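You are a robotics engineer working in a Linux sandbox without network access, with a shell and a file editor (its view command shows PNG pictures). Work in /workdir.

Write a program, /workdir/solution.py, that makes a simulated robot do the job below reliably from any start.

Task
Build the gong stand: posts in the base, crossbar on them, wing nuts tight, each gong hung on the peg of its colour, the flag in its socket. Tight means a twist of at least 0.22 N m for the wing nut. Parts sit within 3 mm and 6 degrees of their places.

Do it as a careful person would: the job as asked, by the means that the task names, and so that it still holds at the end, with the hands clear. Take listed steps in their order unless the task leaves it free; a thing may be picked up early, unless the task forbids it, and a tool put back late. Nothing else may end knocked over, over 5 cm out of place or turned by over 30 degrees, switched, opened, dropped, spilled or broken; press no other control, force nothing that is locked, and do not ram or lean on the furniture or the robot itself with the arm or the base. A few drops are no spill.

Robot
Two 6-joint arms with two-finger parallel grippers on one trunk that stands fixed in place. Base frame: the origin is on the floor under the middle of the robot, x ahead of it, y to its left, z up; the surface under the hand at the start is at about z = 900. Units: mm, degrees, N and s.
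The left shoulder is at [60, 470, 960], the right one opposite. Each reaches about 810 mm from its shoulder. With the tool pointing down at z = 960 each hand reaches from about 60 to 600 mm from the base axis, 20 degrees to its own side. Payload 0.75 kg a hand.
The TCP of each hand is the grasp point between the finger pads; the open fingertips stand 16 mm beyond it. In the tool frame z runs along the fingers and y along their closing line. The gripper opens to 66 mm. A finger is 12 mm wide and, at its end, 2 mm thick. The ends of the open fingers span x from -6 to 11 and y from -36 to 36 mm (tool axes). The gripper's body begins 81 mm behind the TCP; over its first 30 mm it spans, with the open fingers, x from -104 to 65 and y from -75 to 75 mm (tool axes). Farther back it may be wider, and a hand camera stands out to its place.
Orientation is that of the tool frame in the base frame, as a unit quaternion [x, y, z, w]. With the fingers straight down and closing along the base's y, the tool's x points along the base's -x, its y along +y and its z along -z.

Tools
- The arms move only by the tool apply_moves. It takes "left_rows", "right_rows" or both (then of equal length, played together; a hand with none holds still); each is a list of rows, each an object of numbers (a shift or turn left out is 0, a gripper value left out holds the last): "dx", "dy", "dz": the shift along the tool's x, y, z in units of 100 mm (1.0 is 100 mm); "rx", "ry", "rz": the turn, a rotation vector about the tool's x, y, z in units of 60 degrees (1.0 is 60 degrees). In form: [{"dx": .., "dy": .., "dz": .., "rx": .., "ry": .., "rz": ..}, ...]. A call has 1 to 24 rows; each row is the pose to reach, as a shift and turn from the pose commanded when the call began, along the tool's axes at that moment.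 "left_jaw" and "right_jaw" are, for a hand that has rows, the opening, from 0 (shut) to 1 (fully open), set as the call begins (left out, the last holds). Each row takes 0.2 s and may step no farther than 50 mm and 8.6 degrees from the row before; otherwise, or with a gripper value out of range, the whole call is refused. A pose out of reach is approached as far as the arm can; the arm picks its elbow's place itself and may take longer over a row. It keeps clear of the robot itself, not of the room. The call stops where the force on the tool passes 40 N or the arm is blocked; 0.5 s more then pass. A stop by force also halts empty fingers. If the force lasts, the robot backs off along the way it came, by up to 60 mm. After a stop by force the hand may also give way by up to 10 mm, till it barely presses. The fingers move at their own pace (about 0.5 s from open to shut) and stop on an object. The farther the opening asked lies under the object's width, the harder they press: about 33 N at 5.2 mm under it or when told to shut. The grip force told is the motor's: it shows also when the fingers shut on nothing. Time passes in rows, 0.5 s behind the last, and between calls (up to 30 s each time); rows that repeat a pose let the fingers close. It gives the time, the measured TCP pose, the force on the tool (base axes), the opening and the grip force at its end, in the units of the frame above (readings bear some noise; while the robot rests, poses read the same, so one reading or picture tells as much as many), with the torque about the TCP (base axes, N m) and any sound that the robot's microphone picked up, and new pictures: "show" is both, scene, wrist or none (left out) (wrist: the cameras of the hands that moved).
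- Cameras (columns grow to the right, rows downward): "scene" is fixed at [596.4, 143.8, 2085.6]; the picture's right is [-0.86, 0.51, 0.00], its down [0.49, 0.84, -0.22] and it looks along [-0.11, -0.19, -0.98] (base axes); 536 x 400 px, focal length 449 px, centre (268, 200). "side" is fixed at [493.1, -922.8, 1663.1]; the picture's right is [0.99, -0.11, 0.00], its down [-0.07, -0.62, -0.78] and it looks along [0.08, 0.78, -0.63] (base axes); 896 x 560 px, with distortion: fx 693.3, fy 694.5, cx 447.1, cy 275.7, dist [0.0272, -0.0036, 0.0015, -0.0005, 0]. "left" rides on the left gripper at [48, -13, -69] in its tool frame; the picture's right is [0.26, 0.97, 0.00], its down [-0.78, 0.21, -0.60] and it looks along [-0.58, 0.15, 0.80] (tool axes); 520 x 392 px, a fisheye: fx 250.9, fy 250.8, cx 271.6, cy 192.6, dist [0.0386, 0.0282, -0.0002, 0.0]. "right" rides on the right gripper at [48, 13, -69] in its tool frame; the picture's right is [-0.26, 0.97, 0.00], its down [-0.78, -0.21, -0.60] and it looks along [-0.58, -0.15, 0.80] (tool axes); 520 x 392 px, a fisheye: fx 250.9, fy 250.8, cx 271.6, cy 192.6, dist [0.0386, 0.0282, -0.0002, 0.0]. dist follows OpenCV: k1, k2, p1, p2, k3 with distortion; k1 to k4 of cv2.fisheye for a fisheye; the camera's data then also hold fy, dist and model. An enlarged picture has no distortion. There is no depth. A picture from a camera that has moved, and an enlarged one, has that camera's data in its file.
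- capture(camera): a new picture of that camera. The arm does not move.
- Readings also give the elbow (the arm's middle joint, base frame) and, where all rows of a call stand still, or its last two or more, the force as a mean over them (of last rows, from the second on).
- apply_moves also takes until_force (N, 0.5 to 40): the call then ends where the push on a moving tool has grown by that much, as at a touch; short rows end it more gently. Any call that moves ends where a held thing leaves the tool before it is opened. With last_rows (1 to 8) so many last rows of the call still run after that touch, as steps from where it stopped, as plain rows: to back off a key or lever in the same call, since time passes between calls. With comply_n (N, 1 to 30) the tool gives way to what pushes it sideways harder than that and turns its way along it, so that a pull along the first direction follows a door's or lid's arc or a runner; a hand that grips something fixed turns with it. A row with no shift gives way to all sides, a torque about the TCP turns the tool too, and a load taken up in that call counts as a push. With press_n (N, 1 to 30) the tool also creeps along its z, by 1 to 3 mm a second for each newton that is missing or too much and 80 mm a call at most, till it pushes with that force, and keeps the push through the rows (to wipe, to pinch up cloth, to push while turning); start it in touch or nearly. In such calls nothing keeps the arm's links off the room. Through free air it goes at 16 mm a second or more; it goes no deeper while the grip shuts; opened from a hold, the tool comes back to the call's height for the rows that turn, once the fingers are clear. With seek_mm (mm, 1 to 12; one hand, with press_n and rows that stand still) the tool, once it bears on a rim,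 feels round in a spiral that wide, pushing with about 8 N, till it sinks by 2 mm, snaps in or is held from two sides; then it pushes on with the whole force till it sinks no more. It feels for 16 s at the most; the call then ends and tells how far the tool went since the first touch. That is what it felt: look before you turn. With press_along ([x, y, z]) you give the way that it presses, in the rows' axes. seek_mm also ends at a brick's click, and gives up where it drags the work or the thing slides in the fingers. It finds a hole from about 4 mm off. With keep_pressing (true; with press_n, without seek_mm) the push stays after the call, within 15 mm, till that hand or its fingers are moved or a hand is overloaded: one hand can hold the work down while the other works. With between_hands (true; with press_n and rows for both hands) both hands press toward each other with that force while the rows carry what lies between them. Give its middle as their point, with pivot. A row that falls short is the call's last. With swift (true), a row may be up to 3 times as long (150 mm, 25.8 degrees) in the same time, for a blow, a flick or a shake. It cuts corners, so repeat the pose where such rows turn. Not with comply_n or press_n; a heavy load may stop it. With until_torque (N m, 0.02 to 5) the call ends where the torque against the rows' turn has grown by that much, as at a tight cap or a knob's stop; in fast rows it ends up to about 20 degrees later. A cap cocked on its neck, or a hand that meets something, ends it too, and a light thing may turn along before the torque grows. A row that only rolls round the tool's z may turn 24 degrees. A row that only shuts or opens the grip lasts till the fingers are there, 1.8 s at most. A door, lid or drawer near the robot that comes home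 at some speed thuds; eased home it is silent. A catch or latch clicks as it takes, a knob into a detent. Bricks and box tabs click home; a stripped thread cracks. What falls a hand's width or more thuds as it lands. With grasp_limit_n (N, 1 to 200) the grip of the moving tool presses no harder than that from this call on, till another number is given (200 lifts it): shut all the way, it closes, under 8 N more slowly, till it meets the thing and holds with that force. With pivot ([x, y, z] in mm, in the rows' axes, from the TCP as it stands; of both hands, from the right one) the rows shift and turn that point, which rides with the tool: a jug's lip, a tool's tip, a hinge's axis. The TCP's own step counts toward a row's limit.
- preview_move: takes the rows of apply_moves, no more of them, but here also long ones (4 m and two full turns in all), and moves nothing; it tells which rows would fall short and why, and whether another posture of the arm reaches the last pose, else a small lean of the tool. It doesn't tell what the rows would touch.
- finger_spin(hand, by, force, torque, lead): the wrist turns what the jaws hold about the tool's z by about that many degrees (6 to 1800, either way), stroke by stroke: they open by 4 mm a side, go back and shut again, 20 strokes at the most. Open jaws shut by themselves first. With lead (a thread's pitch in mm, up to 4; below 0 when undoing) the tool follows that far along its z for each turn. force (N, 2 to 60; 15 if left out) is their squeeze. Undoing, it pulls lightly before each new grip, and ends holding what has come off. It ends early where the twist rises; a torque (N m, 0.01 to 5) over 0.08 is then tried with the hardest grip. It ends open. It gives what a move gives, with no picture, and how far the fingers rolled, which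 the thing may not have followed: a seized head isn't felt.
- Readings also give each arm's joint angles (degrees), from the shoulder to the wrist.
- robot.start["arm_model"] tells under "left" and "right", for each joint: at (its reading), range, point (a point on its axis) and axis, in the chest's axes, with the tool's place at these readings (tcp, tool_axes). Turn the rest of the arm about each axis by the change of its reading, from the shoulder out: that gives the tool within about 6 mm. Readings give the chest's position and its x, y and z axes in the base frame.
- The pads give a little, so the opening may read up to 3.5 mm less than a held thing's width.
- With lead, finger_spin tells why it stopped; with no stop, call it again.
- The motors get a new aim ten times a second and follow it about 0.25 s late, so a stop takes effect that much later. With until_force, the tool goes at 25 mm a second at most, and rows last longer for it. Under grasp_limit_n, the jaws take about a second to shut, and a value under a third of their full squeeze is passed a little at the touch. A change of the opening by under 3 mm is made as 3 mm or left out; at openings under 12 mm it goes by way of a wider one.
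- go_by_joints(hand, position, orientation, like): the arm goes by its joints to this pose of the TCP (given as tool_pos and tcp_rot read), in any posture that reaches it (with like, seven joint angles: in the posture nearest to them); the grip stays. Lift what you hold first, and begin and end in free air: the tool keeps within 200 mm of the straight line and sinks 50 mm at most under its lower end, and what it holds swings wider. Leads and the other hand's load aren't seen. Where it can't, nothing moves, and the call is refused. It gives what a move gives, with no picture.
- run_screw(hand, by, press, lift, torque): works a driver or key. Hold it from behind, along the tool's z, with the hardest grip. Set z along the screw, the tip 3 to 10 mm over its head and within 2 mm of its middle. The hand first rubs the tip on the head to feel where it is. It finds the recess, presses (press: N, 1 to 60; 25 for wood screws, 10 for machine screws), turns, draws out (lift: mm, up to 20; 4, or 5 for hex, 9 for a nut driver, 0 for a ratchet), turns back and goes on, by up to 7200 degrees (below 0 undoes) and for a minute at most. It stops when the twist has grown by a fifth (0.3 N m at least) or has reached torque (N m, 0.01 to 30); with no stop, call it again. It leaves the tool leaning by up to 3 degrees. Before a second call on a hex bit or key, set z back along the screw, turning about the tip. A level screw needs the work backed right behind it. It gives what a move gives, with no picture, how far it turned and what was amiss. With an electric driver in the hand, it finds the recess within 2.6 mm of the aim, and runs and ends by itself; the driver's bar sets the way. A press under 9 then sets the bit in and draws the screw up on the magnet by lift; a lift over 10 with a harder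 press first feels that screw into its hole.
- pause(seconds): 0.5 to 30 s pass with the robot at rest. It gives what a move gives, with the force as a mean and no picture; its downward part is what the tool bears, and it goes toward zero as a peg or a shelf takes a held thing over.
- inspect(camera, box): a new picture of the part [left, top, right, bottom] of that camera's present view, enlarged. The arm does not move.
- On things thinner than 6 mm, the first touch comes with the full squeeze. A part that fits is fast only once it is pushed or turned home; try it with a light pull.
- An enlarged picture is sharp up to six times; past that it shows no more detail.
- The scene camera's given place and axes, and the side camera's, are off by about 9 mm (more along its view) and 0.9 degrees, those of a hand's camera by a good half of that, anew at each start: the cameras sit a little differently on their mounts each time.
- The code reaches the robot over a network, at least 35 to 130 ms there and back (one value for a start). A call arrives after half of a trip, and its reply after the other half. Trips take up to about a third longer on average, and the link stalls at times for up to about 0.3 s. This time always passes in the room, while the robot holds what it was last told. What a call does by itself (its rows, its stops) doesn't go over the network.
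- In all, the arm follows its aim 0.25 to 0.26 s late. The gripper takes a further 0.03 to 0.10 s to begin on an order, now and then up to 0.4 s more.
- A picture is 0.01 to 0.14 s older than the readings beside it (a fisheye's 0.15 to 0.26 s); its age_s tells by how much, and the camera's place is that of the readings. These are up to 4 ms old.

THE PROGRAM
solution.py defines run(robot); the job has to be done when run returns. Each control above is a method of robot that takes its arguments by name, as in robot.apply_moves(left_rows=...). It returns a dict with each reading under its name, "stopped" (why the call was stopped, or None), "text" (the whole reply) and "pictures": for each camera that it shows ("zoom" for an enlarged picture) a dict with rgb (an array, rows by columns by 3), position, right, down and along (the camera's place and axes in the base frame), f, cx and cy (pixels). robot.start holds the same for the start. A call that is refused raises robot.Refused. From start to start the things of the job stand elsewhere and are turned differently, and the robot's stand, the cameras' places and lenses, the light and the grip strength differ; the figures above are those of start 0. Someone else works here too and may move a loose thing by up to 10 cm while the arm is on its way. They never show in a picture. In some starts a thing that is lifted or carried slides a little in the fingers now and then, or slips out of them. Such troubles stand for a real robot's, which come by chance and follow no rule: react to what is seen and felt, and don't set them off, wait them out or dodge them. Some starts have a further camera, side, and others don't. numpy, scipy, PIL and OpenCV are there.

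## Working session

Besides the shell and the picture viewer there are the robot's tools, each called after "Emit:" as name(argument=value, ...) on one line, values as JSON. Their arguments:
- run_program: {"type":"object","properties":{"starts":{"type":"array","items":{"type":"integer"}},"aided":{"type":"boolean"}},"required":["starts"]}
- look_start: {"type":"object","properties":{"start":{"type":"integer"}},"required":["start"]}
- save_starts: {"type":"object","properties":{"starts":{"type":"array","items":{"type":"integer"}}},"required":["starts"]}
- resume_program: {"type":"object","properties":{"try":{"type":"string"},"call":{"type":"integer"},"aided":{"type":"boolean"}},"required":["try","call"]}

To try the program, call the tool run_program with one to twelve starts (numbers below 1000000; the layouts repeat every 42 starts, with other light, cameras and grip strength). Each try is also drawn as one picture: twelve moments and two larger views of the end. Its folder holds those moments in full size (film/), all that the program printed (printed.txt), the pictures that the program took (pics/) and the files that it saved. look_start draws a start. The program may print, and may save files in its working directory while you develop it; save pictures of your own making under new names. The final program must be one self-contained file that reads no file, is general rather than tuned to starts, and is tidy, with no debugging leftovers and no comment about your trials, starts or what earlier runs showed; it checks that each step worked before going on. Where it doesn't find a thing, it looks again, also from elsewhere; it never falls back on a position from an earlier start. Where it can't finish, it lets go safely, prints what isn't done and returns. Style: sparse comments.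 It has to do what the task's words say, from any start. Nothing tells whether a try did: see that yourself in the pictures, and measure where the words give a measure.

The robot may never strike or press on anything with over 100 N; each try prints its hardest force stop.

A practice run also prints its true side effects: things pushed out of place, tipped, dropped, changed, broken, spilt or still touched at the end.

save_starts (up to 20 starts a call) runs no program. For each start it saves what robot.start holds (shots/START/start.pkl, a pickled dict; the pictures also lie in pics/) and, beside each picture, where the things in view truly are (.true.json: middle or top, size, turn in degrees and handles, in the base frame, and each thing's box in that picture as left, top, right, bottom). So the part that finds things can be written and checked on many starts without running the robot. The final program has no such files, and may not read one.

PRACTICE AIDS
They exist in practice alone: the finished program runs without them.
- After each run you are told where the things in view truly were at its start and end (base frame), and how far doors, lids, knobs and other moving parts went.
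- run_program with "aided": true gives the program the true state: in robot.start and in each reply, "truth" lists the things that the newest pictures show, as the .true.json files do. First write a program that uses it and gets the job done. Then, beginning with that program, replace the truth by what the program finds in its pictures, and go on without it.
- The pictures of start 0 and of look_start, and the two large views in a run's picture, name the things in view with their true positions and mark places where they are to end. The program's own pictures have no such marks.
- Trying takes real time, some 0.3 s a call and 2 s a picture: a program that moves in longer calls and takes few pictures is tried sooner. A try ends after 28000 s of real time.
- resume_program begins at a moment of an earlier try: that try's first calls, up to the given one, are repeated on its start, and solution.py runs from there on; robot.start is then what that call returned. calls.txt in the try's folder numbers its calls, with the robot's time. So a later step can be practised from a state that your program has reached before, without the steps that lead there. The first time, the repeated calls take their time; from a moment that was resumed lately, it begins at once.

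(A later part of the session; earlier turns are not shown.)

```bash
cd /workdir; cat src/s80_job.py src/s57_hunt.py
```

```text
# ---------------------------------------------------------------- finding things again

def clear_view(world):
    for arm in world.arms:
        if not arm.held:
            park(arm)


def aim_camera(world, points, distances, cost_of):
    """Turns the camera of the nearest empty hand that can do so on the points; gives its name, or None."""
    for arm in sorted(world.arms, key=lambda arm: norm(points[0] - arm.stand[:3, 3])):
        try:
            if not arm.held:
                go(arm, vantage(arm, points, distances, cost_of))
                return arm.name
        except NoWay:
            continue
    return None


def second_look(world, thing):
    """Whether a hand's camera finds a thing, looking across the way in which its place is least sure."""
    blind = world.beliefs.doubt(thing, world.base, thing.centre)[1]
    flat = thing.W[:3, 1] * (thing in world.gongs.values())
    camera = aim_camera(world, at(thing.W, thing.kind.points[::7]), (170, 300), lambda ways, _: (
        4 * (ways @ blind) ** 2 + 5 * (ways[:, 2] - .5) ** 2 + 9 * np.maximum(norm(flat) / 2 - np.abs(ways @ flat), 0)))
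    return world.sight(thing, [camera or "scene"])


def surveys(world, last):
    """Views of the bench from above, then by the hands' cameras, beginning where a thing was last."""
    yield Survey(world)
    spots = box_points((340, 500), (-380, -130, 130, 380), [world.table])
    if last is not None:
        spots = np.r_[[np.r_[last[:2], world.table]], spots[np.linalg.norm(spots - last, axis=1).argsort()]]
    for spot in spots:
        camera = aim_camera(world, spot + box_points((-40, 0, 40), (-40, 0, 40), [5]), (260, 400),
                            lambda ways, _: -10 * ways[:, 2])
        if camera:
            yield Survey(world, camera)


def hunt(world, thing, clue):
    """Looks at a spot from two more sides, and believes the thing there if one pose of it fits all the pictures."""
    kind, spot, clues, side = thing.kind, clue.spot, [clue], 0 * Z
    for _ in range(2):
        camera = aim_camera(world, spot + box_points((-20, 0, 20), (-20, 0, 20), (0, 12)), np.add((160, 240), kind.size / 2),
                            lambda ways, _: 8 * (ways[:, 2] - .6) ** 2 + 6 * np.abs(ways @ side))
        view = camera and world.picture(camera, spot[None], kind.size / 2 + 35)
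        if not view or view.dist is not None:
            return False
        clues.append(Clue(view, kind, spot, world.screens(camera)))
        side = unit((view.T[:3, 3] - spot) * (1, 1, 0))
    quality, W = best_pose(clues, world.table)
    twins = [other for other in world.things if other.found and other.kind is kind]
    if quality < .4 or any(kind.apart(twin.centre[None], W) < 3 for twin in twins):
        return False
    thing.put(W, (1.5, 1.5, 1.5, 3, 3, 3), world.cameras[camera], pose(at(W, kind.centre)))
    thing.attach(None)
    thing.found = True
    return world.observe(view, camera, thing) is not False


def sightings(world, thing, last):
    """Tries one likely place for a thing after another; yields whether it seems to be there."""
    tried = []
    for survey in surveys(world, last):
        if last is None or thing.kind.size > 150:
            yield survey.find(thing, last)
            continue
        spots = [spot for spot in survey.spots(thing, last) if all(norm(spot - old) > 25 for old in tried)][:3]
        tried += spots
        for clue in [Clue(survey.view, thing.kind, spot, survey.screens) for spot in spots]:
            yield hunt(world, thing, clue)


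def locate(world, thing, last=None):
    """Finds a thing on the bench; one that can be gripped is then looked at from close by."""
    before, fixture = thing.W, thing.found and not thing.kind.grips
    thing.found = fixture
    for seen in sightings(world, thing, last):
        if seen and (not thing.kind.grips or second_look(world, thing) and (world.lay(thing) or second_look(world, thing))):
            world.clutter = [b for b in world.clutter if thing.kind.cloud.gaps(thing.W, [b])[0] > 0]
            thing.mounted = False
            return
        thing.put(before, (5, 5, .5, .5, .5, 3))
        thing.found = fixture
    raise Trouble("the %s is nowhere to be seen" % thing.name)


def is_at(world, thing, parent, T):
    """Whether a thing is in its seat or its holder, which may have been moved."""
    carrier, before = world.base if parent.rides_on(world.base) else parent, thing.W
    stood_there = thing.parent is parent
    if not stood_there:
        thing.put(parent.W @ T, (1, 1, 2, 3, 3, 8), parent)
    if thing.kind.rolls:
        thing.loosen((0, 0, 0, 0, 0, 30))
    thing.found = True
    if world.sight(carrier, ["scene"]) and second_look(world, thing):
        return True
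    if stood_there:
        locate(world, carrier, carrier.centre)
        if second_look(world, thing):
            return True
        before = thing.W
    thing.put(before, 6 * [1])
    thing.found = False
    return False


def refind(world, thing):
    """Looks for a thing that has gone astray: in its seat and its holder if it was near them, then on the bench."""
    clear_view(world)
    pinned = world.bar.mounted if thing in world.posts else thing is world.bar and any(nut.mounted for nut in world.nuts)
    for parent, T in (haunt[:2] for haunt in (thing.place, thing.home) if haunt):
        if norm((at(parent.W @ T, thing.kind.centre) - thing.centre)[:2]) < 50 and is_at(world, thing, parent, T):
            thing.mounted = pinned or bool(thing.place) and thing.in_place()
            return
    if pinned:
        thing.put(thing.place.parent.W @ thing.place.T, (1, 1, .5, 1, 1, 1), thing.place.parent)
        thing.found = True
    else:
        locate(world, thing, thing.centre)


def shed(arm):
    """Empties a hand whose hold can't be trusted, low over a free spot if something is still in it."""
    world, thing = arm.world, arm.held
    if arm.width > 2:
        arm.grip = arm.grip._replace(width=arm.width)
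        boxes, inside = world.fixed_boxes(), inv(arm.W) @ thing.W
        spots, cramped = free_spots(world, thing, boxes)
        for spot in spots[np.argsort(cramped + np.linalg.norm(spots[:, :3, 3] - arm.W[:3, 3], axis=1) / 30)[:60]]:
            W = pose(spot[:3, 3], frame(unit(spot[:3, 3] - arm.stand[:3, 3]) - 2 * Z, arm.W[:3, 1]))
            W[2, 3] += world.table + 6 - min(at(W @ inside, thing.kind.points)[:, 2].min(), W[2, 3] - 25)
            found = holds(arm, [W @ inside], 30 * Z, [arm.grip._replace(T=inv(inside))], boxes, PLAY)
            if found:
                go(arm, arm.nearest(shifted(W, 30 * Z), found[0].q))
                arm.line(W, 6)
                break
    thing.found = False
    let_go(arm, 30)


# ---------------------------------------------------------------- the job

Step = collections.namedtuple("Step", "name thing do tightens", defaults=(False,))
TRIES = 9


def fill_holders(world, survey):
    """Believes the posts, the flag and the gongs into their holders, as the pictures show them."""
    holder, things = world.post_holder, (*world.posts, world.flag)
    layouts = [[pose(R=rot(Z, a)) @ pose((x, 0, 5)) for x in (-50, 0, 50)] for a in (0, 180)]
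    view = world.picture("scene", at(holder.W, box_points((-90, 90), (-20, 20), (0, 140))))
    fits = [Fit(view, [(thing.kind.shape, holder.W @ T) for thing, T in zip(things, layout)],
                np.diag([2, 2, 2, .5, .5, .5]), holder.centre, world.screens("scene")) for layout in layouts]
    for thing, T in zip(things, layouts[int(fits[1].quality > fits[0].quality)]):
        thing.put(holder.W @ T, (.5, .5, .3, 1.5, 1.5, 3), holder)
        thing.found, thing.home = True, (holder, T)
    holder = world.gong_holder
    plates = [at(holder.W @ T, box_points((-9, 9), (-2, 2), (15, 55))) for T in GONG_SLOTS]
    for gong, T in zip(map(world.gongs.get, survey.match_colours(plates)), GONG_SLOTS):
        gong.put(holder.W @ T, (.5, .3, .2, 1, .3, .7), holder)
        gong.found, gong.home = True, (holder, T)


def get_ready(world):
    def find(thing):
        if not survey.find(thing):
            locate(world, thing)

    world.clutter = [box((200, 1200), (-900, 900), (world.table, world.table + 160))]
    for arm in world.arms:
        arm.go_by_joints(arm.q - (0, 3, 0, 0, 0, 0))
    clear_view(world)
    survey = Survey(world)
    world.rim = survey.outline()
    for thing in (world.base, world.gong_holder, world.post_holder):
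        find(thing)
    fill_holders(world, survey)
    find(world.bar)
    collars = [at(world.bar.W, box_points((x - 4, x + 4), (-18, -11), (10, 13))) for x in PEGS]
    world.pegs = dict(zip(survey.match_colours(collars), PEGS))
    world.clutter = survey.clutter()
    for arm, holder in zip(world.arms, sorted((world.gong_holder, world.post_holder), key=lambda h: -h.centre[1])):
        front, saved = world.base.centre - 40 * X, world.beliefs.saved()
        middle = (front + holder.centre) / 2
        for _ in range(3):
            world.beliefs.restore(saved)
            for each in world.arms:
                each.take_readings(each.reply)
            if calibrate(arm, [front, middle, front, middle, middle, holder.centre]):
                break
        park(arm)
    for nut in world.nuts:
        find(nut)
    world.first, world.clutter = survey, survey.clutter()
    world.rim = np.r_[survey.outline(), [(1, 0, -world.base.centre[0] - 35)]]


def stages_of(world):
    """The steps of the job; within a stage their order is free."""
    do = functools.partial
    pairs = list(zip(sorted(world.nuts, key=lambda nut: -nut.centre[1]), world.posts))
    return [[Step("a post in the base", post, do(set_post, world, post, x)) for post, x in zip(world.posts, (-SPAN, SPAN))],
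            [Step("the crossbar on the posts", world.bar, do(lay_bar, world))],
            [Step("a wing nut on its stud", nut, do(start_nut, world, nut, post)) for nut, post in pairs],
            [Step("a wing nut tight", nut, do(tighten, world, nut, post), True) for nut, post in pairs],
            [Step("the %s on its peg" % gong.name, gong, do(hang_gong, world, colour))
             for colour, gong in sorted(world.gongs.items(), key=lambda item: item[1].centre[0])],
            [Step("the flag in its socket", world.flag, do(set_flag, world))]]


def undone(world, steps):
    return [step for step in steps
            if not (step.thing.found and step.thing.mounted) or step.tightens and step.thing not in world.tight]


def attempt(world, step, trouble):
    """Puts right what went wrong last, then does the step."""
    for arm in world.arms:
        if arm.held and (arm.held is not step.thing or isinstance(trouble, Slipped) and trouble.arm is arm):
            shed(arm)
    if isinstance(trouble, Lost):
        refind(world, trouble.thing)
    if not step.thing.found:
        refind(world, step.thing)
    if undone(world, [step]) and step.thing.mounted == step.tightens:
        step.do()


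def look_over(world):
    """Checks that what was hung and stuck on the stand is still there."""
    for half in (-1, 1):
        things = [thing for thing in (*world.gongs.values(), world.flag)
                  if (half * at(inv(world.bar.W), thing.W[:3, 3])[0] > -half * 5)]
        points = np.vstack([at(thing.W, thing.kind.points[::15]) for thing in things])
        front = unit(.4 * Z - world.bar.W[:3, 1])
        camera = aim_camera(world, points, (200, 330), lambda ways, _: -10 * ways @ front)
        for thing in things:
            thing.loosen((1, 1, 1, 2, 2, 3), thing.W @ pose(thing.place.tips[0]))
        for thing, seen in zip(things, world.look(camera or "scene", [world.bar] + things)[1:]):
            thing.found = bool(seen) and thing.in_place()


def build(world, stages):
    failures, trouble, checks = collections.defaultdict(list), None, 0
    while True:
        steps = next(filter(None, (undone(world, stage) for stage in stages)), None)
        if steps:
            step = min(steps, key=lambda step: len(failures[step]) // 3)
            if len(failures[step]) >= TRIES:
                raise failures[step][-1]
            try:
                trouble = attempt(world, step, trouble)
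            except (Trouble, ValueError, IndexError) as why:
                world.report(why)
                trouble = why
                failures[step].append(why)
        elif checks < 2:
            look_over(world)
            checks += 1 if any(undone(world, stage) for stage in stages) else 2
        else:
            return


def withdraw(world):
    for arm, _ in itertools.product(world.arms, range(2)):
        try:
            if arm.held:
                shed(arm)
            park(arm)
        except Trouble as trouble:
            print("The %s hand can't withdraw yet: %s." % (arm.name, trouble))


def run(robot):
    world, stages = World(robot), None
    try:
        get_ready(world)
        stages = stages_of(world)
        build(world, stages)
    except (Trouble, ValueError, IndexError) as trouble:
        print("Gave up: %s." % trouble)
    withdraw(world)
    left = [step.name for stage in stages or stages_of(world) for step in undone(world, stage)]
    print("Not done: %s." % ", ".join(left) if left else "The gong stand is built.")
# ---------------------------------------------------------------- finding a thing that has fallen any way up

SIGHTS = unit(RNG.normal(size=(400, 3)))


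@functools.lru_cache(None)
def outlines(kind, count=48):
    """For each line of sight, evenly spread edge samples (point from the centre, tangent) and the outline's length."""
    samples, lengths = [], []
    for way in SIGHTS:
        eye = kind.centre + 300 * way
        rows = kind.shape.seen_from(eye)
        rows = rows[~kind.shape.hides(eye, rows[:, :3])]
        run = np.cumsum(rows[:, 6] * np.linalg.norm(np.cross(rows[:, 3:6], way), axis=1))
        samples.append(rows[np.searchsorted(run, (np.arange(count) + .5) / count * run[-1]), :6] - np.r_[kind.centre, 0 * Z])
        lengths.append(run[-1])
    return np.array(samples), np.array(lengths)


class Clue:
    """The edges in a picture that may be those of a kind of thing near a spot."""

    RANGE = 26

    def __init__(self, view, kind, spot, screens):
        self.whole, self.kind, self.spot, self.screens = view.part(spot, kind.size / 2 + 40), kind, spot, screens
        self.view = view = copy.copy(self.whole.shrunk(max(round(view.scale(spot)), 1)))
        view.maps, eye = {}, view.T[:3, 3]
        known = np.zeros((view.height, view.width), np.uint8)
        known[tuple(Outline(view, screens, [], spot).uv.round().astype(int).T[::-1])] = 1
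        weight = (.3 + .7 * cv2.dilate(tinted(view.image, kind.tint), disc(5))) * (1 - .6 * cv2.dilate(known, disc(5)))
        view.maps[0] = (view.edge_maps(0) * weight).astype(np.uint8)
        near = eye + view.rays() * (norm(spot - eye) - 30)
        self.hidden = np.any([shape.hides(at(inv(T), eye), at(inv(T), near.reshape(-1, 3)))
                              for shape, T in screens], 0).reshape(known.shape)

    def scores(self, turned, slack):
        """How well the thing's edges match for each turn of it and each shift in the picture."""
        view, (samples, lengths), pad = self.view, outlines(self.kind), 2 * self.RANGE + 1
        evidence = np.where(self.hidden, 0, view.edge_maps(slack)[16:].astype(np.int16) - 80)
        evidence = np.pad(evidence, ((0, 0), (pad, pad), (pad, pad)))
        windows = np.lib.stride_tricks.sliding_window_view(evidence, (pad, pad), (1, 2))[..., ::2, ::2]
        k = ((view.T[:3, 3] - self.spot) @ turned @ SIGHTS.T).argmax(1)
        points, tangents = (samples[k, :, part] @ turned.swapaxes(1, 2) for part in (slice(3), slice(3, 6)))
        uv = view.pixels(self.spot + points)
        run = view.pixels(self.spot + points + tangents) - uv
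        way = np.round(np.arctan2(run[..., 0], -run[..., 1]) * 8 / np.pi).astype(int) % 8
        u, v = np.clip(uv.round().astype(int) + self.RANGE + 1, 0, np.subtract(windows.shape[2:0:-1], 1)).T
        return sum(windows[row] for row in zip(way.T, v, u)) * np.sqrt(lengths[k], dtype=np.float32)[:, None, None]

    def cells(self, shifts):
        moved = (self.view.pixels(self.spot + shifts) - self.view.pixels(self.spot) + self.RANGE) / 2
        return tuple(np.clip(moved.round().astype(int), 0, self.RANGE).T[::-1])


def likely_poses(clues):
    """Poses, out of all ways up, in which a thing's edges match in all the pictures at once."""
    kind, spot = clues[0].kind, clues[0].spot
    shifts = box_points(*2 * [np.arange(-24, 25, 2)], np.arange(-14, 21, 2))
    resting = [R @ T[:3, :3] for T in kind.rests for R in turns(2, np.arange(0, 360, 4))]
    turned = np.r_[resting, Rotation.from_quat(RNG.normal(size=(7000, 4))).as_matrix()]
    for slack, kept in ((3, 40), (2, 8)):
        scores = [clue.scores(turned, slack) for clue in clues]
        order = np.argsort(-sum(s.max((1, 2)) for s in scores))[:400]
        total = sum(s[order][(slice(None), *clue.cells(shifts))] for s, clue in zip(scores, clues))
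        best = []
        for i in np.argsort(-total.max(1)):
            W = pose(spot + shifts[total[i].argmax()], turned[order[i]]) @ pose(-kind.centre)
            body = at(W, kind.points[::5])
            if len(best) < kept and all(kind.apart(body, V) > 3 for V in best):
                best.append(W)
        jitter = Rotation.from_rotvec(RNG.normal(size=(len(best), 50, 3)).reshape(-1, 3) * 7 / kind.size).as_matrix()
        turned = jitter @ np.repeat(np.array(best)[:, :3, :3], 50, 0)
    return best


def agreement(clues, W):
    """Fits a pose to each picture in turn; gives how well it then matches them all, and the pose."""
    kind, info, fits = clues[0].kind, np.diag(np.repeat((2.5, 6), 3) ** -2), []
    for clue in 2 * clues:
        pivot = at(W, kind.centre)
        fit = Fit(clue.whole, [(kind.shape, W)], np.linalg.inv(info) + np.eye(6), pivot, clue.screens)
        rows = fit.measurement(clue.whole)[0]
        W, info = twist(fit.d, pivot) @ W, info + rows.T @ rows
        fits.append(fit)
    support, sought = np.sum([(f.support, f.support / max(f.quality, .01)) for f in fits[len(clues):]], 0)
    return support / (sought + 15), W


def best_pose(clues, table):
    found = [agreement(clues, W) for W in likely_poses(clues)]
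    return max(((quality + min(at(W, clues[0].kind.points)[:, 2].min() - table + 3, 0) / 30, W) for quality, W in found), key=COST)
```

```bash
cd /workdir; cat src/s55_survey.py
```

```text
# ---------------------------------------------------------------- finding things from above

AREA = (150, 820), (-660, 600)


def top_view(world, camera):
    """The bench at a pixel to the millimetre, pieced together from enlarged pictures and turned to look straight down."""
    (x0, x1), (y0, y1) = AREA
    whole = world.picture(camera)
    x, y = np.meshgrid(np.arange(x0, x1), np.arange(y1, y0, -1))
    ground = np.dstack([x, y, np.full(x.shape, world.table)])
    uv = whole.pixels(ground)
    coarse, known = whole.sample(uv), whole.inside(uv, 0)
    total, weights = .01 * coarse, np.full(x.shape + (1,), .01, np.float32)
    size = np.array([whole.width, whole.height])
    tile = size * np.clip(whole.scale(ground.mean((0, 1))) * .85, 1 / 6, 1)
    low, high = uv[known].min(0), uv[known].max(0)
    corners = [np.linspace(a, max(a, b - t), int((b - a) / (.93 * t)) + 1) for a, b, t in zip(low, high, tile)]
    for corner in itertools.product(*corners) if camera == "scene" else ():
        corner = np.minimum(corner, size - tile - 1)
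        if ((uv > corner) & (uv < corner + tile)).all(-1)[:, 50:-70].sum() < 2000:
            continue
        reply = world.robot.inspect(camera=camera, box=np.r_[corner, corner + tile].round(1).tolist())
        view = View(reply["pictures"]["zoom"], whole.T)
        spot = view.pixels(ground)
        weight = np.clip(np.minimum(spot, (view.width, view.height) - spot - 1).min(-1), 0, 30)[..., None]
        fine, shown = view.sample(spot, view.rgb.astype(np.float32)), weight[..., 0] > 0
        total += weight * fine * np.median((coarse[shown] + 1) / (fine[shown] + 1), 0)
        weights += weight
    eye = whole.T[:3, 3]
    return View(dict(rgb=np.clip(total / weights, 1, 255) * known[..., None], f=eye[2] - world.table, position=eye,
                     cx=eye[0] - x0 + .5, cy=y1 - eye[1] + .5, right=X, down=-Y, along=-Z))


def disc(width):
    return cv2.getStructuringElement(cv2.MORPH_ELLIPSE, (width, width))


def painted(size, hulls):
    mask = np.zeros(size, np.uint8)
    for uv in hulls:
        cv2.fillConvexPoly(mask, cv2.convexHull(np.clip(uv, -5000, 5000).round().astype(np.int32)), 1)
    return mask


def tinted(image, tint):
    """How much nearer each pixel's hue is to one of the tints than to any other, or to wood."""
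    hues = unit(image + 4)
    gaps = [np.linalg.norm(hues - hue, axis=2) for hue in unit([*TINTS, WOOD])]
    own = gaps.pop(tint)
    return np.clip(.5 + (np.min(gaps, 0) - own) / .12, 0, 1).astype(np.float32)


def strips(mask, step=8):
    """Rectangles (left, right, top, bottom) that cover a mask, closely on its left side."""
    found = []
    for top in range(0, len(mask), step):
        ends = np.flatnonzero(np.diff(np.r_[0, mask[top:top + step].any(0), 0]))
        for left, right in ends.reshape(-1, 2):
            rows = top + np.flatnonzero(mask[top:top + step, left:right].any(1))
            old = next((r for r in found if r[3] == rows[0] and abs(r[4] - left) < 3 and abs(r[1] - right) < 40), None)
            if old:
                old[:4] = min(old[0], left), max(old[1], right), old[2], rows[-1] + 1
            else:
                found.append([left, right, rows[0], rows[-1] + 1, left])
    return [r[:4] for r in found]


class Survey:
    """What stands out from the bench's own colour in a view from above."""

    def __init__(self, world, camera="scene"):
        self.world, self.camera, self.picture = world, camera, top_view(world, camera)
        self.mount, self.screens = inv(world.cameras[camera].W) @ self.picture.T, world.screens(camera)
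        image = self.picture.image + 1
        steep = np.linalg.norm([cv2.Sobel(np.log(image + 20), cv2.CV_32F, *d, scale=1 / 8) for d in ((1, 0), (0, 1))],
                               axis=0).max(2)
        grey = image.mean(2)
        plain = (cv2.blur(steep, (7, 7)) < .008) & (grey > .75 * np.percentile(grey[grey > 1.5], 90))
        v, u = np.indices(grey.shape, np.float32) / 500
        terms = np.dstack([u ** i * v ** j for i in range(3) for j in range(3 - i)])
        ratio = image / np.median(image[plain], 0)
        for slack in (.15, .1, .06):
            bare = plain & (np.abs(ratio - 1).max(2) < slack)
            few = bare[::5, ::5]
            ratio = image / np.maximum(terms @ np.linalg.lstsq(terms[::5, ::5][few], image[::5, ::5][few], None)[0], 30)
        self.ratio, self.steep, level = ratio, steep, ratio.mean(2)
        bare = cv2.morphologyEx(bare.astype(np.uint8), cv2.MORPH_OPEN, np.ones((21, 21)))
        self.bench = painted(grey.shape, [np.argwhere(bare)[:, ::-1]]) if bare.any() else bare
        self.paints = {"odd": self.oddness(ratio), "dark": (.65 - ratio.max(2)) / .15,
                       "wood": (ratio[..., 0] - ratio[..., 2]) / level / .2 - 1}
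        self.fresh = self.change(world.first) if world.first and camera == "scene" else 1

    def change(self, earlier):
        """Counts in full what has changed since an earlier survey, and the rest in part."""
        ahead = self.view.T[:3, 3] + 1000 * self.view.rays()
        old = earlier.view.sample(earlier.view.pixels(ahead), earlier.ratio.astype(np.float32))
        step = np.abs(cv2.blur(np.log((self.ratio + .2) / (old + .2)), (5, 5))).max(2)
        return np.clip(cv2.morphologyEx(step, cv2.MORPH_CLOSE, disc(11)) / .12, .35, 1)

    def oddness(self, ratio):
        level = ratio.mean(2)
        return np.max([np.abs(level - 1) / .2 - .9, np.ptp(ratio, axis=2) / level / .07 - .7, self.steep / .03 - .5], 0)

    @property
    def view(self):
        self.picture.T = self.world.cameras[self.camera].W @ self.mount
        return self.picture

    def ground(self, uv, height=0.0):
        """The spot on the bench under what a pixel shows at that height."""
        view, table = self.view, self.world.table
        eye, ray = view.T[:3, 3], view.T[:3, :3] @ np.r_[(uv - view.centre) / view.focal, 1]
        return np.r_[(eye + ray * (table + height - eye[2]) / ray[2])[:2], table]

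    def covered(self, placed):
        return painted(self.bench.shape, [self.view.pixels(at(T, hull)) for shape, T in placed for hull in shape.hulls])

    def likeness(self, thing, others, unknown=.25, narrowest=11):
        """How much each pixel looks like the thing, on the bench or on the base or a holder."""
        world = self.world
        like = np.where(cv2.dilate(self.covered(others), disc(5)) >= self.bench, unknown, self.paints[thing.kind.paint])
        for low in (world.base, world.gong_holder, world.post_holder) if thing.kind.grips else ():
            plate, *raised = (self.view.pixels(at(low.W, hull)) for hull in low.kind.shape.hulls)
            above = painted(like.shape, raised) | self.covered([row for row in others if row[0] is not low.kind.shape])
            top = cv2.erode(painted(like.shape, [plate]), disc(9)) > cv2.dilate(above, disc(5))
            if low.found and top.any():
                odd = self.oddness(self.ratio / np.median(self.ratio[top], 0)).astype(np.float32) - .5
                like[top] = np.minimum(cv2.morphologyEx(odd, cv2.MORPH_OPEN, disc(narrowest)), .8)[top]
        return (np.clip(like, 0, 1) * self.fresh).astype(np.float32)

    def spots(self, thing, last):
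        """Places where something new of the thing's colour shows, the likeliest first."""
        like = self.likeness(thing, self.screens, 0, 3) ** 2 * tinted(100 * self.ratio, thing.kind.tint)
        like = cv2.morphologyEx(like, cv2.MORPH_OPEN, np.ones((3, 3)))
        mass, found = cv2.GaussianBlur(like, (0, 0), 4) + cv2.GaussianBlur(like, (0, 0), 12), []
        for v, u in np.argwhere((mass >= cv2.dilate(mass, disc(int(thing.kind.size) | 1))) & (mass > .2)):
            spot = self.world.landing(self.ground(np.array([u, v]), 170) + 170 * Z, self.ground(np.array([u, v])), 12)
            found.append((norm((spot - last)[:2]) / 400 + .4 * self.world.cluttered(spot) - min(mass[v, u], .7), spot))
        return [spot for rank, spot in sorted(found, key=COST) if rank < .1]

    def patches(self, thing, others, last):
        """Spots where the thing's silhouette matches, the likeliest first, each with the resting poses that do so."""
        kind = thing.kind
        cell, step = int(np.clip(kind.size / 60, 2, 4)), int(np.clip(900 / kind.size, 3, 15))
        like = cv2.resize(self.likeness(thing, others), None, fx=1 / cell, fy=1 / cell, interpolation=cv2.INTER_AREA)
        poses, half = [pose(R=rot(Z, a)) @ rest for rest in kind.rests for a in range(0, 360, step)], kind.size / 2 + 16
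        scores = []
        for T in poses:
            body = painted(2 * [2 * int(half / cell) + 1],
                           [at(T, hull)[:, :2] * (1, -1) / cell + int(half / cell) for hull in kind.shape.hulls])
            rim = cv2.dilate(body, disc(2 * (13 // cell) + 1)) - cv2.dilate(body, disc(2 * (4 // cell) + 1))
            score = cv2.filter2D(like, -1, body / body.sum() - rim / rim.sum(), borderType=cv2.BORDER_REPLICATE)
            scores.append(score.astype(np.float16))
        scores = np.array(scores)
        best, found = scores.max(0).astype(np.float32), []
        for v, u in np.argwhere((best >= cv2.dilate(best, disc(19))) & (best > max(.2, .4 * best.max()))):
            near = scores[:, max(v - 2, 0):v + 3, max(u - 2, 0):u + 3].reshape(len(poses), -1).max(1)
            spot = self.ground((np.array([u, v]) + .5) * cell - .5, 6)
            rank = best[v, u] - .15 * self.world.cluttered(spot) - (0 if last is None else norm((spot - last)[:2]) / 1500)
            found.append((-rank, [(near[k], shifted(poses[k], spot)) for k in np.argsort(-near)[:int(3000 / kind.size) + 10]]))
        return [rows for _, rows in sorted(found, key=COST)[:int(1000 / kind.size) + 1]], step

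    def guesses(self, thing, body, others, last):
        """Poses of the thing with the quality of their edges' fit, the best first."""
        (patches, step), kind, found = self.patches(thing, others, last), thing.kind, []
        shifts = box_points(*2 * [range(-10, 11, 2)], [0], [0], [0], [-step / 3, 0, step / 3])
        props = self.world.props()
        for rows in patches:
            if found and max(map(COST, found)) > .55:
                break
            eye, spot = self.view.T[:3, 3], at(rows[0][1], kind.centre)
            around = spot + box_points(*2 * [np.linspace(-.5, .5, 9) * (kind.size + 30)], [0])
            marked, screens = [], [(shape, T) for shape, T in others if shape.hides(at(inv(T), eye), at(inv(T), around), 5).any()]
            for score, W in rows:
                pivot = at(W, kind.centre)
                if kind.grips:
                    raised = [shifted(W, up * (eye - pivot) / (eye - pivot)[2]) for up in (0, 8, 16, 24)]
                    W = raised[np.argmax(kind.cloud.gaps(raised, props) > -3.5)]
                line = Outline(self.view, [(shape, W @ T) for shape, T in body], screens, pivot)
                if line.weight.sum() > 14:
                    marks = line.scores(shifts, 2)
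                    marked.append((-marks.max() - score / 3, twist(shifts[marks.argmax()], pivot) @ W))
            distinct = []
            for _, W in sorted(marked, key=COST):
                if len(distinct) < 3 and all(np.abs(untwist(W @ inv(V), V[:3, 3])).max() > 12 for V in distinct):
                    distinct.append(W)
            for W in distinct:
                pivot, tilt = at(W, kind.centre), 6 if kind.grips else 1
                fit = Fit(self.view, [(shape, W @ T) for shape, T in body], np.diag([3, 3, 6, tilt, tilt, 4]) ** 2, pivot, screens)
                W = twist(fit.d, pivot) @ W
                found.append((fit.quality - 1.5 / max(fit.support, 1) + min(kind.cloud.gaps(W, props)[0] + 2, 0) / 10, W))
        return sorted(found, key=COST, reverse=True)

    def find(self, thing, last=None):
        """Looks for a thing with all that rides on it, and believes it where a closer picture agrees."""
        world, before = self.world, thing.W
        riders = [other for other in world.things if other.found and other.rides_on(thing) and other is not thing]
        body = [(other.kind.shape, inv(before) @ other.W) for other in [thing] + riders]
        for other in [thing] + riders:
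            other.found = False
        guesses = self.guesses(thing, body, world.screens(self.camera), last)
        for rider in riders:
            rider.found = True
        twins = [other for other in world.things if other.found and other.kind is thing.kind]
        for quality, W in guesses[:4]:
            centre, tilt = at(W, thing.kind.centre), 10 if thing.kind.grips else 1
            if quality < .3 or any(norm(centre - twin.centre) < 14 for twin in twins):
                continue
            if not thing.kind.grips and W[:3, 0] @ before[:3, 0] < 0:
                W = W @ pose(R=rot(Z, 180))
            thing.put(W, (2, 2, 6, tilt, tilt, 2), world.cameras[self.camera], pose(centre))
            thing.attach(None)
            world.lay(thing)
            if world.look(self.camera, [thing], slacks=[(1, 1)])[0]:
                thing.found = True
                return True
        thing.T, thing.parent = before, None
        return False

    def match_colours(self, patches):
        """The colour of each of six patches, given as solids, no colour twice."""
        seen = [self.ratio[painted(self.bench.shape, [self.view.pixels(points)]) > 0] for points in patches]
        hues = unit(TINTS)
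        misses = [np.percentile(np.linalg.norm(unit(pixels)[:, None] - hues, axis=2), 20, axis=0) for pixels in seen]
        return [COLOURS[k] for k in linear_sum_assignment(np.square(misses))[1]]

    def outline(self):
        rim = cv2.convexHull(cv2.findNonZero(self.bench))[:, 0]
        return half_spaces(np.array([self.ground(uv)[:2] for uv in rim]))

    def clutter(self):
        """Boxes round all else on the bench, in storeys that stay within its silhouette; what is broad may be tall."""
        world, view = self.world, self.view
        own, bench = cv2.dilate(self.covered(world.screens(self.camera)), disc(25)), cv2.erode(self.bench, disc(9))
        odd = ((self.paints["odd"] > .6) & (own == 0) & (bench > 0)).astype(np.uint8)
        odd = cv2.morphologyEx(cv2.morphologyEx(odd, cv2.MORPH_CLOSE, disc(9)), cv2.MORPH_OPEN, disc(5))
        broad, maybe = cv2.dilate(cv2.morphologyEx(odd, cv2.MORPH_OPEN, disc(91)), disc(9)), odd | own | 1 - bench
        boxes, floors = [], (0, 25, 62, 110, 170)
        for low, high in zip(floors, floors[1:]):
            zoom = view.focal[0] / (view.focal[0] - low)
            lift = np.c_[zoom * np.eye(2), (1 - zoom) * view.centre]
            odd = odd & cv2.warpAffine(maybe, lift, odd.shape[::-1], flags=cv2.WARP_INVERSE_MAP, borderValue=1)
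            for left, right, top, bottom in strips(odd if high < 100 else cv2.dilate(odd & broad, disc(int(high / 9)))):
                a, b = self.ground((left, bottom)), self.ground((right, top))
                boxes.append(box((a[0], b[0]), (a[1], b[1]), (world.table, world.table + high)))
        return boxes
```

```bash
cd /workdir; cat src/s60_handle.py
```

```text
# ---------------------------------------------------------------- looking, picking and passing

Hold = collections.namedtuple("Hold", "cost arm grip q W play", defaults=(PLAY,))


def joint_cost(a, b):
    return np.abs(a - b) @ (1, 1, 1, .5, .5, .3) / 100


def park(arm):
    q = np.array([25.0 * arm.side, -14, 96, 0, 95, 0])
    if np.abs(arm.q - q).max() > 4:
        arm.travel(q)


def go(arm, q):
    """Travels there; the other arm makes room if it has to."""
    other = arm.world.other(arm)
    if not other.held and arm.gaps(q, other.boxes(), arm.width, arm.load())[0] < 14:
        park(other)
    try:
        arm.travel(q)
    except NoWay:
        if other.held:
            raise
        park(other)
        arm.travel(q)


def vantage(arm, points, distances, cost_of, keep_off=(), count=4000):
    """A posture from which the arm's camera sees the points; cost_of rates ways from them to the camera and joints."""
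    world, point = arm.world, points.mean(0)
    ways = unit(RNG.normal(size=(count, 3)) + unit(arm.stand[:3, 3] + 400 * Z - point))
    sight = unit(np.array([-.2, .06 * arm.side, 1]) + RNG.normal(size=(count, 3)) * .08)
    spin = RNG.normal(size=(count, 3))
    bases = [np.stack([z, unit(np.cross(z, y)), unit(np.cross(z, np.cross(z, y)))], -1)
             for z, y in ((-ways, spin), (sight, Y))]
    W = np.tile(np.eye(4), (count, 1, 1))
    W[:, :3, :3] = bases[0] @ bases[1].swapaxes(1, 2)
    eyes = point + ways * RNG.uniform(*distances, (count, 1))
    W[:, :3, 3] = eyes - W[:, :3, :3] @ arm.camera.T[:3, 3]
    both, margin = arm.solve(W)
    k, branch = np.nonzero((margin > 3) & (W[:, 0, 3, None] > 190))
    q = both[k, branch]
    cost = cost_of(ways[k], q) + joint_cost(q, arm.q)
    boxes, screens = world.boxes(arm) + list(keep_off), world.screens(arm.name)
    screens = [(shape, T) for shape, T in screens if norm(T[:3, 3] - arm.W[:3, 3]) > 40]
    order = np.argsort(cost)[:300]
    best, least = None, np.inf
    for i in order[arm.gaps(q[order], boxes, arm.width, arm.load()) > 14][:25]:
        hidden = np.any([shape.hides(at(inv(T), eyes[k[i]]), at(inv(T), points), -1) for shape, T in screens], 0)
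        if cost[i] + 10 * hidden.mean() < least:
            best, least = q[i], cost[i] + 10 * hidden.mean()
    if best is None:
        raise NoWay("no place for the %s camera" % arm.name)
    return best


def calibrate(arm, marks):
    """Learns how the camera sits and how the joints' zeros are off; tells whether the pictures then agree."""
    world, shots = arm.world, []
    still = world.base, world.bar, world.gong_holder, world.post_holder
    for mark in marks:
        def cost_of(ways, q):
            fresh = [np.linalg.norm((q - seen) * (1, 1, 1, 1, 1, .4), axis=1) for seen, _, _ in shots]
            return 30 * np.maximum(.6 - ways[:, 2], 0) - np.min(fresh + [np.full(len(q), 100)], 0) / 20

        go(arm, vantage(arm, mark[None], (200, 300) if shots else (260, 340), cost_of))
        view = world.picture(arm.name)
        shots.append((arm.q, arm.reply, view))
        world.observe(view, arm.name, *still, slack=(3, 1), least=.37)
        for thing in still:
            world.observe(view, arm.name, thing, least=.55)
    # Only the fingers stay dark through all the pictures.
    fingers, brightest = copy.copy(view), np.max([view.image for _, _, view in shots], 0)
    fingers.maps, fingers.image = {}, np.maximum(brightest, .5 * np.median(brightest))
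    fingers.rgb = fingers.image.astype(np.uint8)
    if not world.observe(fingers, arm.name, arm.tool, slack=(3, .1), least=.7):
        return False
    agreeing = 0
    for _, reply, view in shots:
        arm.take_readings(reply)
        verdicts = [world.observe(view, arm.name, thing, least=.55) for thing in still]
        agreeing += verdicts.count(True) >= max(1, verdicts.count(False))
        view.maps.clear()
    return agreeing >= len(shots) - 1


def reaches(arm, tools, way, back=40):
    """The arm's joints at tool poses, backed off from them and moved along the way; and how awkward that is."""
    moved = tools.copy()
    moved[..., :3, 3] += way
    both, margin = arm.solve(np.stack([tools, backed(tools, back), moved], -3))
    margin, both = np.minimum(margin.min(-2), 40 - np.ptp(both, axis=-3).max(-1)), both.swapaxes(-2, -3)
    cost = 12 / (1 + np.abs(margin) / 4) + joint_cost(both[..., 0, :], arm.q) / 2
    return both, np.where(margin > 0, cost, np.inf)


def holds(arm, poses, way, grips, boxes, play, suits=lambda W: 0):
    """The grips with which an arm can have a thing at one of the poses, move it along the way, and come or go empty."""
    if not grips:
        return []
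    tools = np.array(poses) @ np.array([grip.T for grip in grips])[:, None]
    both, costs = reaches(arm, tools, way)
    both = both.reshape(len(grips), -1, 3, 6)
    blind = 8 * np.maximum(-tools[..., :3, 0] @ unit(way), 0)
    costs = (costs + (blind + [suits(W) for W in poses])[..., None]).reshape(len(grips), -1)
    widths, found = np.array([grip.width for grip in grips]), {}
    for rank, choice in enumerate(costs.argsort(1).T[:16]):
        wanted = np.isfinite(costs[np.arange(len(grips)), choice]) & [rank < 3 or k not in found for k in range(len(grips))]
        for width in set(widths[wanted]):
            i = np.flatnonzero(wanted & (widths == width))
            gap = np.full(len(i), np.inf)
            for mix, room in (((1, 0, 0), play), ((.7, .3, 0), play), ((0, 1, 0), play), ((0, 0, 1), 0)):
                free = gap > .5
                gap[free] = np.minimum(gap[free], arm.gaps(mix @ both[i[free], choice[i[free]]], boxes, width + room))
            for k, g in zip(i[gap > .5], gap[gap > .5]):
                hold = Hold(costs[k, choice[k]] + 14 / (1 + g) + grips[k].cost, arm, grips[k], both[k, choice[k], 0],
                            poses[choice[k] // 2], play)
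                found[k] = min(hold, found.get(k, hold), key=COST)
    return sorted(found.values(), key=COST)


def can_share(kind, a, b):
    """Whether two hands can hold a thing at once, the second coming in and the first going off."""
    if a.T[:3, 2] @ b.T[:3, 2] > .3:
        return False
    return (hand_cloud(round(b.width + PLAY)).gaps([backed(b.T, d) for d in (0, 20, 45)],
                                                   placed_boxes(hand_boxes(a.width), a.T)).min() > 1.5
            and hand_cloud(round(a.width + PLAY)).gaps([backed(a.T, d) for d in (0, 20, 45)],
                                                       placed_boxes(hand_boxes(b.width), b.T)).min() > 1.5)


def meeting(thing, giver, given, taker, taken, boxes, count=600):
    """Joints of both arms for passing a thing low over the bench, or None."""
    world = giver.world
    across = unit(given.T[:3, 2] - taken.T[:3, 2])
    R = (Rotation.from_rotvec(RNG.normal(size=(count, 3)) * .45).as_matrix() @ frame(-giver.side * Y, X)
         @ turns(2, RNG.uniform(0, 360, count)) @ frame(across, RNG.normal(size=3)).T)
    spot = world.base.centre + RNG.uniform((-170, -130, 60), (10, 130, 290), (count, 3))
    W = np.tile(np.eye(4), (count, 1, 1))
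    W[:, :3, :3], W[:, :3, 3] = R, spot - R @ thing.kind.centre
    cost, joints = (spot[:, 2] - world.table) / 60 + np.maximum(80 - world.inland(spot), 0) / 15, []
    for arm, grip in ((giver, given), (taker, taken)):
        both, costs = reaches(arm, W @ grip.T, 5 * Z, 60)
        cost = cost + costs.min(1)
        joints.append(both[np.arange(count), costs.argmin(1)])
    for order in np.array_split(np.argsort(cost)[:np.isfinite(cost).sum()], 6):
        order = order[thing.kind.cloud.gaps(W[order], boxes) > 14]
        for arm, grip, q in ((giver, given, joints[0]), (taker, taken, joints[1])):
            for k in (0, 1):
                order = order[arm.gaps(q[order, k], boxes, grip.width + PLAY) > 12]
        if len(order):
            return joints[0][order[0], 0], joints[1][order[0], 0]
    return None


def free_spots(world, thing, boxes, count=2500):
    """Poses in which a thing could lie on the bench, and how cramped it is there."""
    spots = RNG.uniform((230, -330, world.table + 2), (world.base.centre[0] + 60, 330, world.table + 2), (count, 3))
    poses = np.tile(np.eye(4), (count, 1, 1))
    poses[:, :3, :3], poses[:, :3, 3] = turns(2, RNG.uniform(0, 360, count)), spots
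    poses = poses @ thing.kind.rests[0]
    room = np.min([box_distance(at(inv(T), spots), half) for T, half in boxes[1:]] + [world.inland(spots) - 15], 0)
    good = np.flatnonzero(room > 12)
    good = good[thing.kind.cloud.gaps(poses[good], boxes[1:]) > 8]
    return poses[good], np.maximum(60 - room[good], 0) / 3


def relay(world, thing, starts, ends, boxes):
    """A first hold, and one to lay the thing down so that it can be taken up in a grip that ends the job."""
    poses, cramped = free_spots(world, thing, boxes)
    groups, total = [], cramped
    for group in (starts, ends):
        group = [h for h in group if len(poses) and
                 hand_cloud(round(h.grip.width + PLAY)).gaps(poses[0] @ h.grip.T, boxes[:1])[0] > 2][:24]
        if not group:
            return None
        total = total + np.min([h.cost + reaches(h.arm, poses @ h.grip.T, 30 * Z)[1].min(1) for h in group], 0)
        groups.append(group)
    options = []
    for k in np.argsort(total)[:min(40, np.isfinite(total).sum())]:
        downs, ups = ([(h.cost + there.cost, h, there) for arm in world.arms for there in
                       holds(arm, [poses[k]], 30 * Z, [h.grip for h in group if h.arm is arm], boxes, PLAY)
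                       for h in group if h.arm is arm and h.grip is there.grip] for group in groups)
        options += [(cost + min(map(COST, ups)) + cramped[k], a, b) for cost, a, b in downs if ups]
        if len(options) > 8:
            break
    return min(options, key=COST)[1:] if options else None


def plan(world, thing, goals, way, lift, suits, play):
    """The hold of a thing where it is now, and the next: at a goal, in the other hand or on a free spot."""
    boxes, kind = world.fixed_boxes([thing]), thing.kind
    holder = next((arm for arm in world.arms if arm.held is thing), None)
    if holder:
        starts = [Hold(0.0, holder, Grip(inv(thing.W) @ holder.W, holder.grip.width), holder.q, thing.W)]
    else:
        starts = sorted((h for arm in world.arms for h in holds(arm, [thing.W], lift, kind.grips, boxes, play)), key=COST)
    ends = sorted((h for arm in world.arms for h in
                   holds(arm, goals, way, kind.grips + [h.grip for h in starts if arm is holder], boxes, 6, suits)), key=COST)
    chains = [(a.cost + b.cost - a.grip.cost, a, b) for a in starts for b in ends if a.arm is b.arm and a.grip is b.grip]
    passable = kind.size > 50
    chains += [(a.cost + b.cost + 25, a, b) for a in starts for b in ends
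               if passable and a.arm is not b.arm and a.grip.T[:3, 2] @ b.grip.T[:3, 2] < .3]
    for _, a, b in sorted(chains, key=COST)[:1500]:
        if a.arm is b.arm or can_share(kind, a.grip, b.grip) and meeting(thing, a.arm, a.grip, b.arm, b.grip, boxes):
            return a, b
    for a, b in sorted(itertools.product(starts[:8], ends[:8]), key=lambda pair: pair[0].cost + pair[1].cost):
        helper = world.other(a.arm)
        for grip in kind.grips if a.arm is b.arm and passable else ():
            if (grip.cost < 10 and can_share(kind, a.grip, grip) and can_share(kind, grip, b.grip)
                    and meeting(thing, a.arm, a.grip, helper, grip, boxes)
                    and meeting(thing, helper, grip, b.arm, b.grip, boxes)):
                return a, Hold(0.0, helper, grip, None, None)
    return relay(world, thing, starts, ends, boxes)


def close_on(arm, thing, grip):
    """Comes the last way in, shuts the fingers and checks that the thing is between them."""
    world = arm.world
    arm.line(backed(thing.W @ grip.T, 22))
    arm.settle(backed(thing.W @ grip.T, 22), 1.5)
    if world.look(arm.name, [thing])[0] is False:
        arm.line(backed(arm.W, 30))
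        raise Lost(thing)
    W = thing.W @ grip.T
    arm.line(W, 6)
    arm.settle(W, .9, tries=4)
    if grip.skims and hand_cloud(round(arm.width)).gaps(W, world.fixed_boxes([thing]))[0] < 2.5:
        arm.line(shifted(W, -1.5 * Z), touching=True)
    opening = arm.width
    arm.set_jaw(0)
    if not -grip.yields < arm.width - grip.width < 2.5:
        arm.set_jaw(opening)
        arm.line(backed(arm.W, 40))
        raise Lost(thing)
    arm.grip = grip._replace(width=arm.width)


def reach_for(hold, thing):
    arm, grip = hold.arm, hold.grip
    arm.set_jaw(grip.width + hold.play)
    go(arm, arm.nearest(backed(thing.W @ grip.T, 40), hold.q))
    if not any(arm.world.look(arm.name, [thing], slacks=[(2, 3)])):
        raise Lost(thing)
    close_on(arm, thing, grip)


def take_over(arm, thing):
    """From now on the thing rides in this hand, centred between its pads."""
    pinch = arm.W @ pose((4.5, 0, 10))
    thing.attach(arm.tool)
    thing.loosen((.4, 1, .4, 2, 1.5, 2), pinch)
    rest = arm.W @ inv(arm.grip.T)
    arm.world.beliefs.tell(Marker(thing, inv(rest) @ pinch), arm.tool, pinch, (9, .3, 9, 2.5, 30, 2.5))
    arm.held, thing.mounted = thing, False


def pick(hold, thing, lift):
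    arm, support = hold.arm, thing.parent
    reach_for(hold, thing)
    take_over(arm, thing)
    arm.line(shifted(arm.W, lift), 6, touching=True)
    if support:
        support.loosen((1, 1, 0, 0, 0, .7))
    check_held(arm)


def check_held(arm):
    """Measures anew how the thing sits in the fingers, as it may have slid."""
    world, thing = arm.world, arm.held
    for slide in (1.5, 4, 8):
        thing.loosen(slide * np.array([1, .05, 1, .3, 2, .3]), arm.W @ pose((4.5, 0, 10)))
        if world.look(arm.name, [thing], slacks=[(1, 1)])[0] is not False:
            return
    if not world.look("scene", [thing])[0]:
        raise Slipped(arm)


def let_go(arm, clear=45):
    thing, arm.held = arm.held, None
    if thing.parent is arm.tool:
        thing.attach(None)
    arm.set_jaw(arm.width + 10)
    with contextlib.suppress(NoWay):
        arm.line(backed(arm.W, clear))


def put_down(hold):
    arm = hold.arm
    thing, world = arm.held, arm.world
    go(arm, arm.nearest(shifted(hold.W, 30 * Z) @ inv(thing.W) @ arm.W, hold.q))
    check_held(arm)
    W = hold.W @ inv(thing.W) @ arm.W
    arm.line(W, 6)
    arm.settle(W, 1.2, tries=3)
    let_go(arm)
    thing.loosen((2, 2, 2, 4, 4, 4), pose(thing.centre))
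    world.lay(thing)
    if not world.look(arm.name, [thing])[0]:
        raise Lost(thing)


def pass_to(taker, grip, thing):
    world = taker.world
    giver = world.other(taker)
    given = giver.grip._replace(T=inv(thing.W) @ giver.W)
    joints = meeting(thing, giver, given, taker, grip, world.fixed_boxes(), 3000)
    if not joints:
        raise Trouble("no room to pass the %s" % thing.name)
    if taker.gaps(taker.q, giver.boxes(joints[0]), taker.width)[0] < 14:
        park(taker)
    go(giver, joints[0])
    check_held(giver)
    taker.set_jaw(grip.width + PLAY)
    taker.travel(taker.nearest(backed(thing.W @ grip.T, 60), joints[1]))
    world.look(taker.name, [thing], slacks=[(2, 2), (4, 4)])
    try:
        close_on(taker, thing, grip)
    except Lost:
        raise Trouble("the %s hand missed the %s" % (taker.name, thing.name))
    take_over(taker, thing)
    let_go(giver, 55)
    check_held(taker)


def pushes(world, thing, boxes):
    """Shifts along the bench that are free for a thing, and how cramped it would lie after them."""
    shifts = np.array([length * rot(Z, a) @ X for a in range(0, 360, 15) for length in (30, 50, 75)])
    sweep = np.array([[shifted(thing.W, share * shift + 2 * Z) for share in (.25, .5, .75, 1)] for shift in shifts])
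    need = min(thing.kind.cloud.gaps(shifted(thing.W, 2 * Z), boxes)[0] - .7, 1)
    ends = thing.centre + shifts
    free = (thing.kind.cloud.gaps(sweep, boxes).reshape(-1, 4).min(1) > need) & (
        world.inland(ends) > min(world.inland(thing.centre) + 5, 25))
    room = np.min([box_distance(at(inv(T), ends + 50 * Z), half) for T, half in boxes] + [np.full(len(ends), 80)], 0)
    cost = (np.maximum(60 - world.inland(ends), 0) - room) / 3 - thing.kind.cloud.gaps(sweep[:, -1], boxes)
    return shifts[free], cost[free]


def rake(world, thing, count=20000):
    """Draws a thing that no grip reaches into the open: the fingertips push it from behind, or bear on it if flat."""
    boxes, points = world.fixed_boxes([thing]), at(thing.W, thing.kind.points)
    shifts, cramped = pushes(world, thing, boxes[1:])
    floor, height, options = points[:, 2].min(), np.ptp(points[:, 2]), []
    for arm, width, on_top in itertools.product(world.arms, (0, 14), {False, height < 12}) if len(shifts) else ():
        k = RNG.integers(len(shifts), size=count)
        ahead, W = unit(shifts[k]), np.tile(np.eye(4), (count, 1, 1))
        lean, towards, roll = RNG.uniform((0, 0, 0), (55, 360, 360), (count, 3)).T
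        W[:, :3, :3] = turns(2, towards) @ turns(1, 180 - lean) @ turns(2, roll)
        tips = box_points((-.3, 9.4), (-width / 2 - 2.6, width / 2 + 2.6), [16]) @ W[:, :3, :3].swapaxes(1, 2)
        lowest = tips[np.arange(count), tips[..., 2].argmin(1)]
        if on_top:
            face = points[points[:, 2] > floor + height / 2]
            W[:, :3, 3] = .7 * face[RNG.integers(len(face), size=count)] + .3 * face.mean(0) - lowest + Z
        else:
            W[:, :3, 3] = thing.centre - ahead * RNG.uniform(6, thing.kind.size / 2 + 10, (count, 1)) - tips.mean(1)
            W[:, 2, 3] = floor + np.clip(height / 3 - 1, .3, 4) - lowest[:, 2]
        cost = cramped[k] + 6 * on_top + lean / 10 + np.ptp(tips[..., 2], axis=1) + 5 * (not width)
        cost += 6 * np.abs((W[:, :3, 1] * ahead).sum(1))
        both, costs = reaches(arm, W, shifts[k])
        cost, q = cost + costs.min(1), both[np.arange(count), costs.argmin(1)]
        for order in np.array_split(np.argsort(cost)[:np.isfinite(cost).sum()], 12):
            if not on_top:
                gap = hand_cloud(width).gaps(W[order], thing.boxes)
                order = order[(gap > 2) & (gap < 7)]
                order = order[arm.gaps(q[order, 1], thing.boxes, width) > 2]
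            for mix in ((1, 0, 0), (0, 0, 1), (.5, 0, .5), (0, 1, 0)):
                order = order[arm.gaps(mix @ q[order], boxes, width) > .5]
            if len(order):
                i = order[0]
                options.append((cost[i], arm, width, q[i, 0], inv(thing.W) @ W[i], shifts[k[i]], on_top))
                break
    if not options:
        raise Trouble("no hand gets at the %s" % thing.name)
    _, arm, width, q, T, shift, on_top = min(options, key=COST)
    arm.set_jaw(width)
    go(arm, arm.nearest(backed(thing.W @ T, 40), q))
    arm.line(backed(thing.W @ T, 22))
    world.look(arm.name, [thing])
    W = thing.W @ T
    arm.line(W, 6)
    arm.settle(W, .9, tries=4)
    W = shifted(W, -Z * (5 if on_top else 1.5 * (height < 8)))
    arm.line(W, touching=True)
    arm.line(shifted(W, shift), 6, W, touching=True)
    thing.put(shifted(thing.W, shift), 6 * [5])
    arm.line(backed(shifted(arm.W, 4 * Z - 4 * unit(shift)), 30), touching=True)
    raise Lost(thing)


def bring(world, thing, goals, way, lift, suits=lambda W: 0):
    """Gets a thing into a hand that can put it at one of the goals; returns that hold."""
    for _ in range(7):
        holds_ = plan(world, thing, goals, way, lift, suits, PLAY) or plan(world, thing, goals, way, lift, suits, PLAY / 2)
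        if not holds_:
            if thing.parent is None:
                rake(world, thing)
            break
        now, then = holds_
        if now.arm.held is not thing:
            pick(now, thing, lift)
        elif then.arm is not now.arm:
            pass_to(then.arm, then.grip, thing)
        elif any(then.W is goal for goal in goals):
            return then
        else:
            put_down(then)
    raise Trouble("the %s can't be brought to its place" % thing.name)
```

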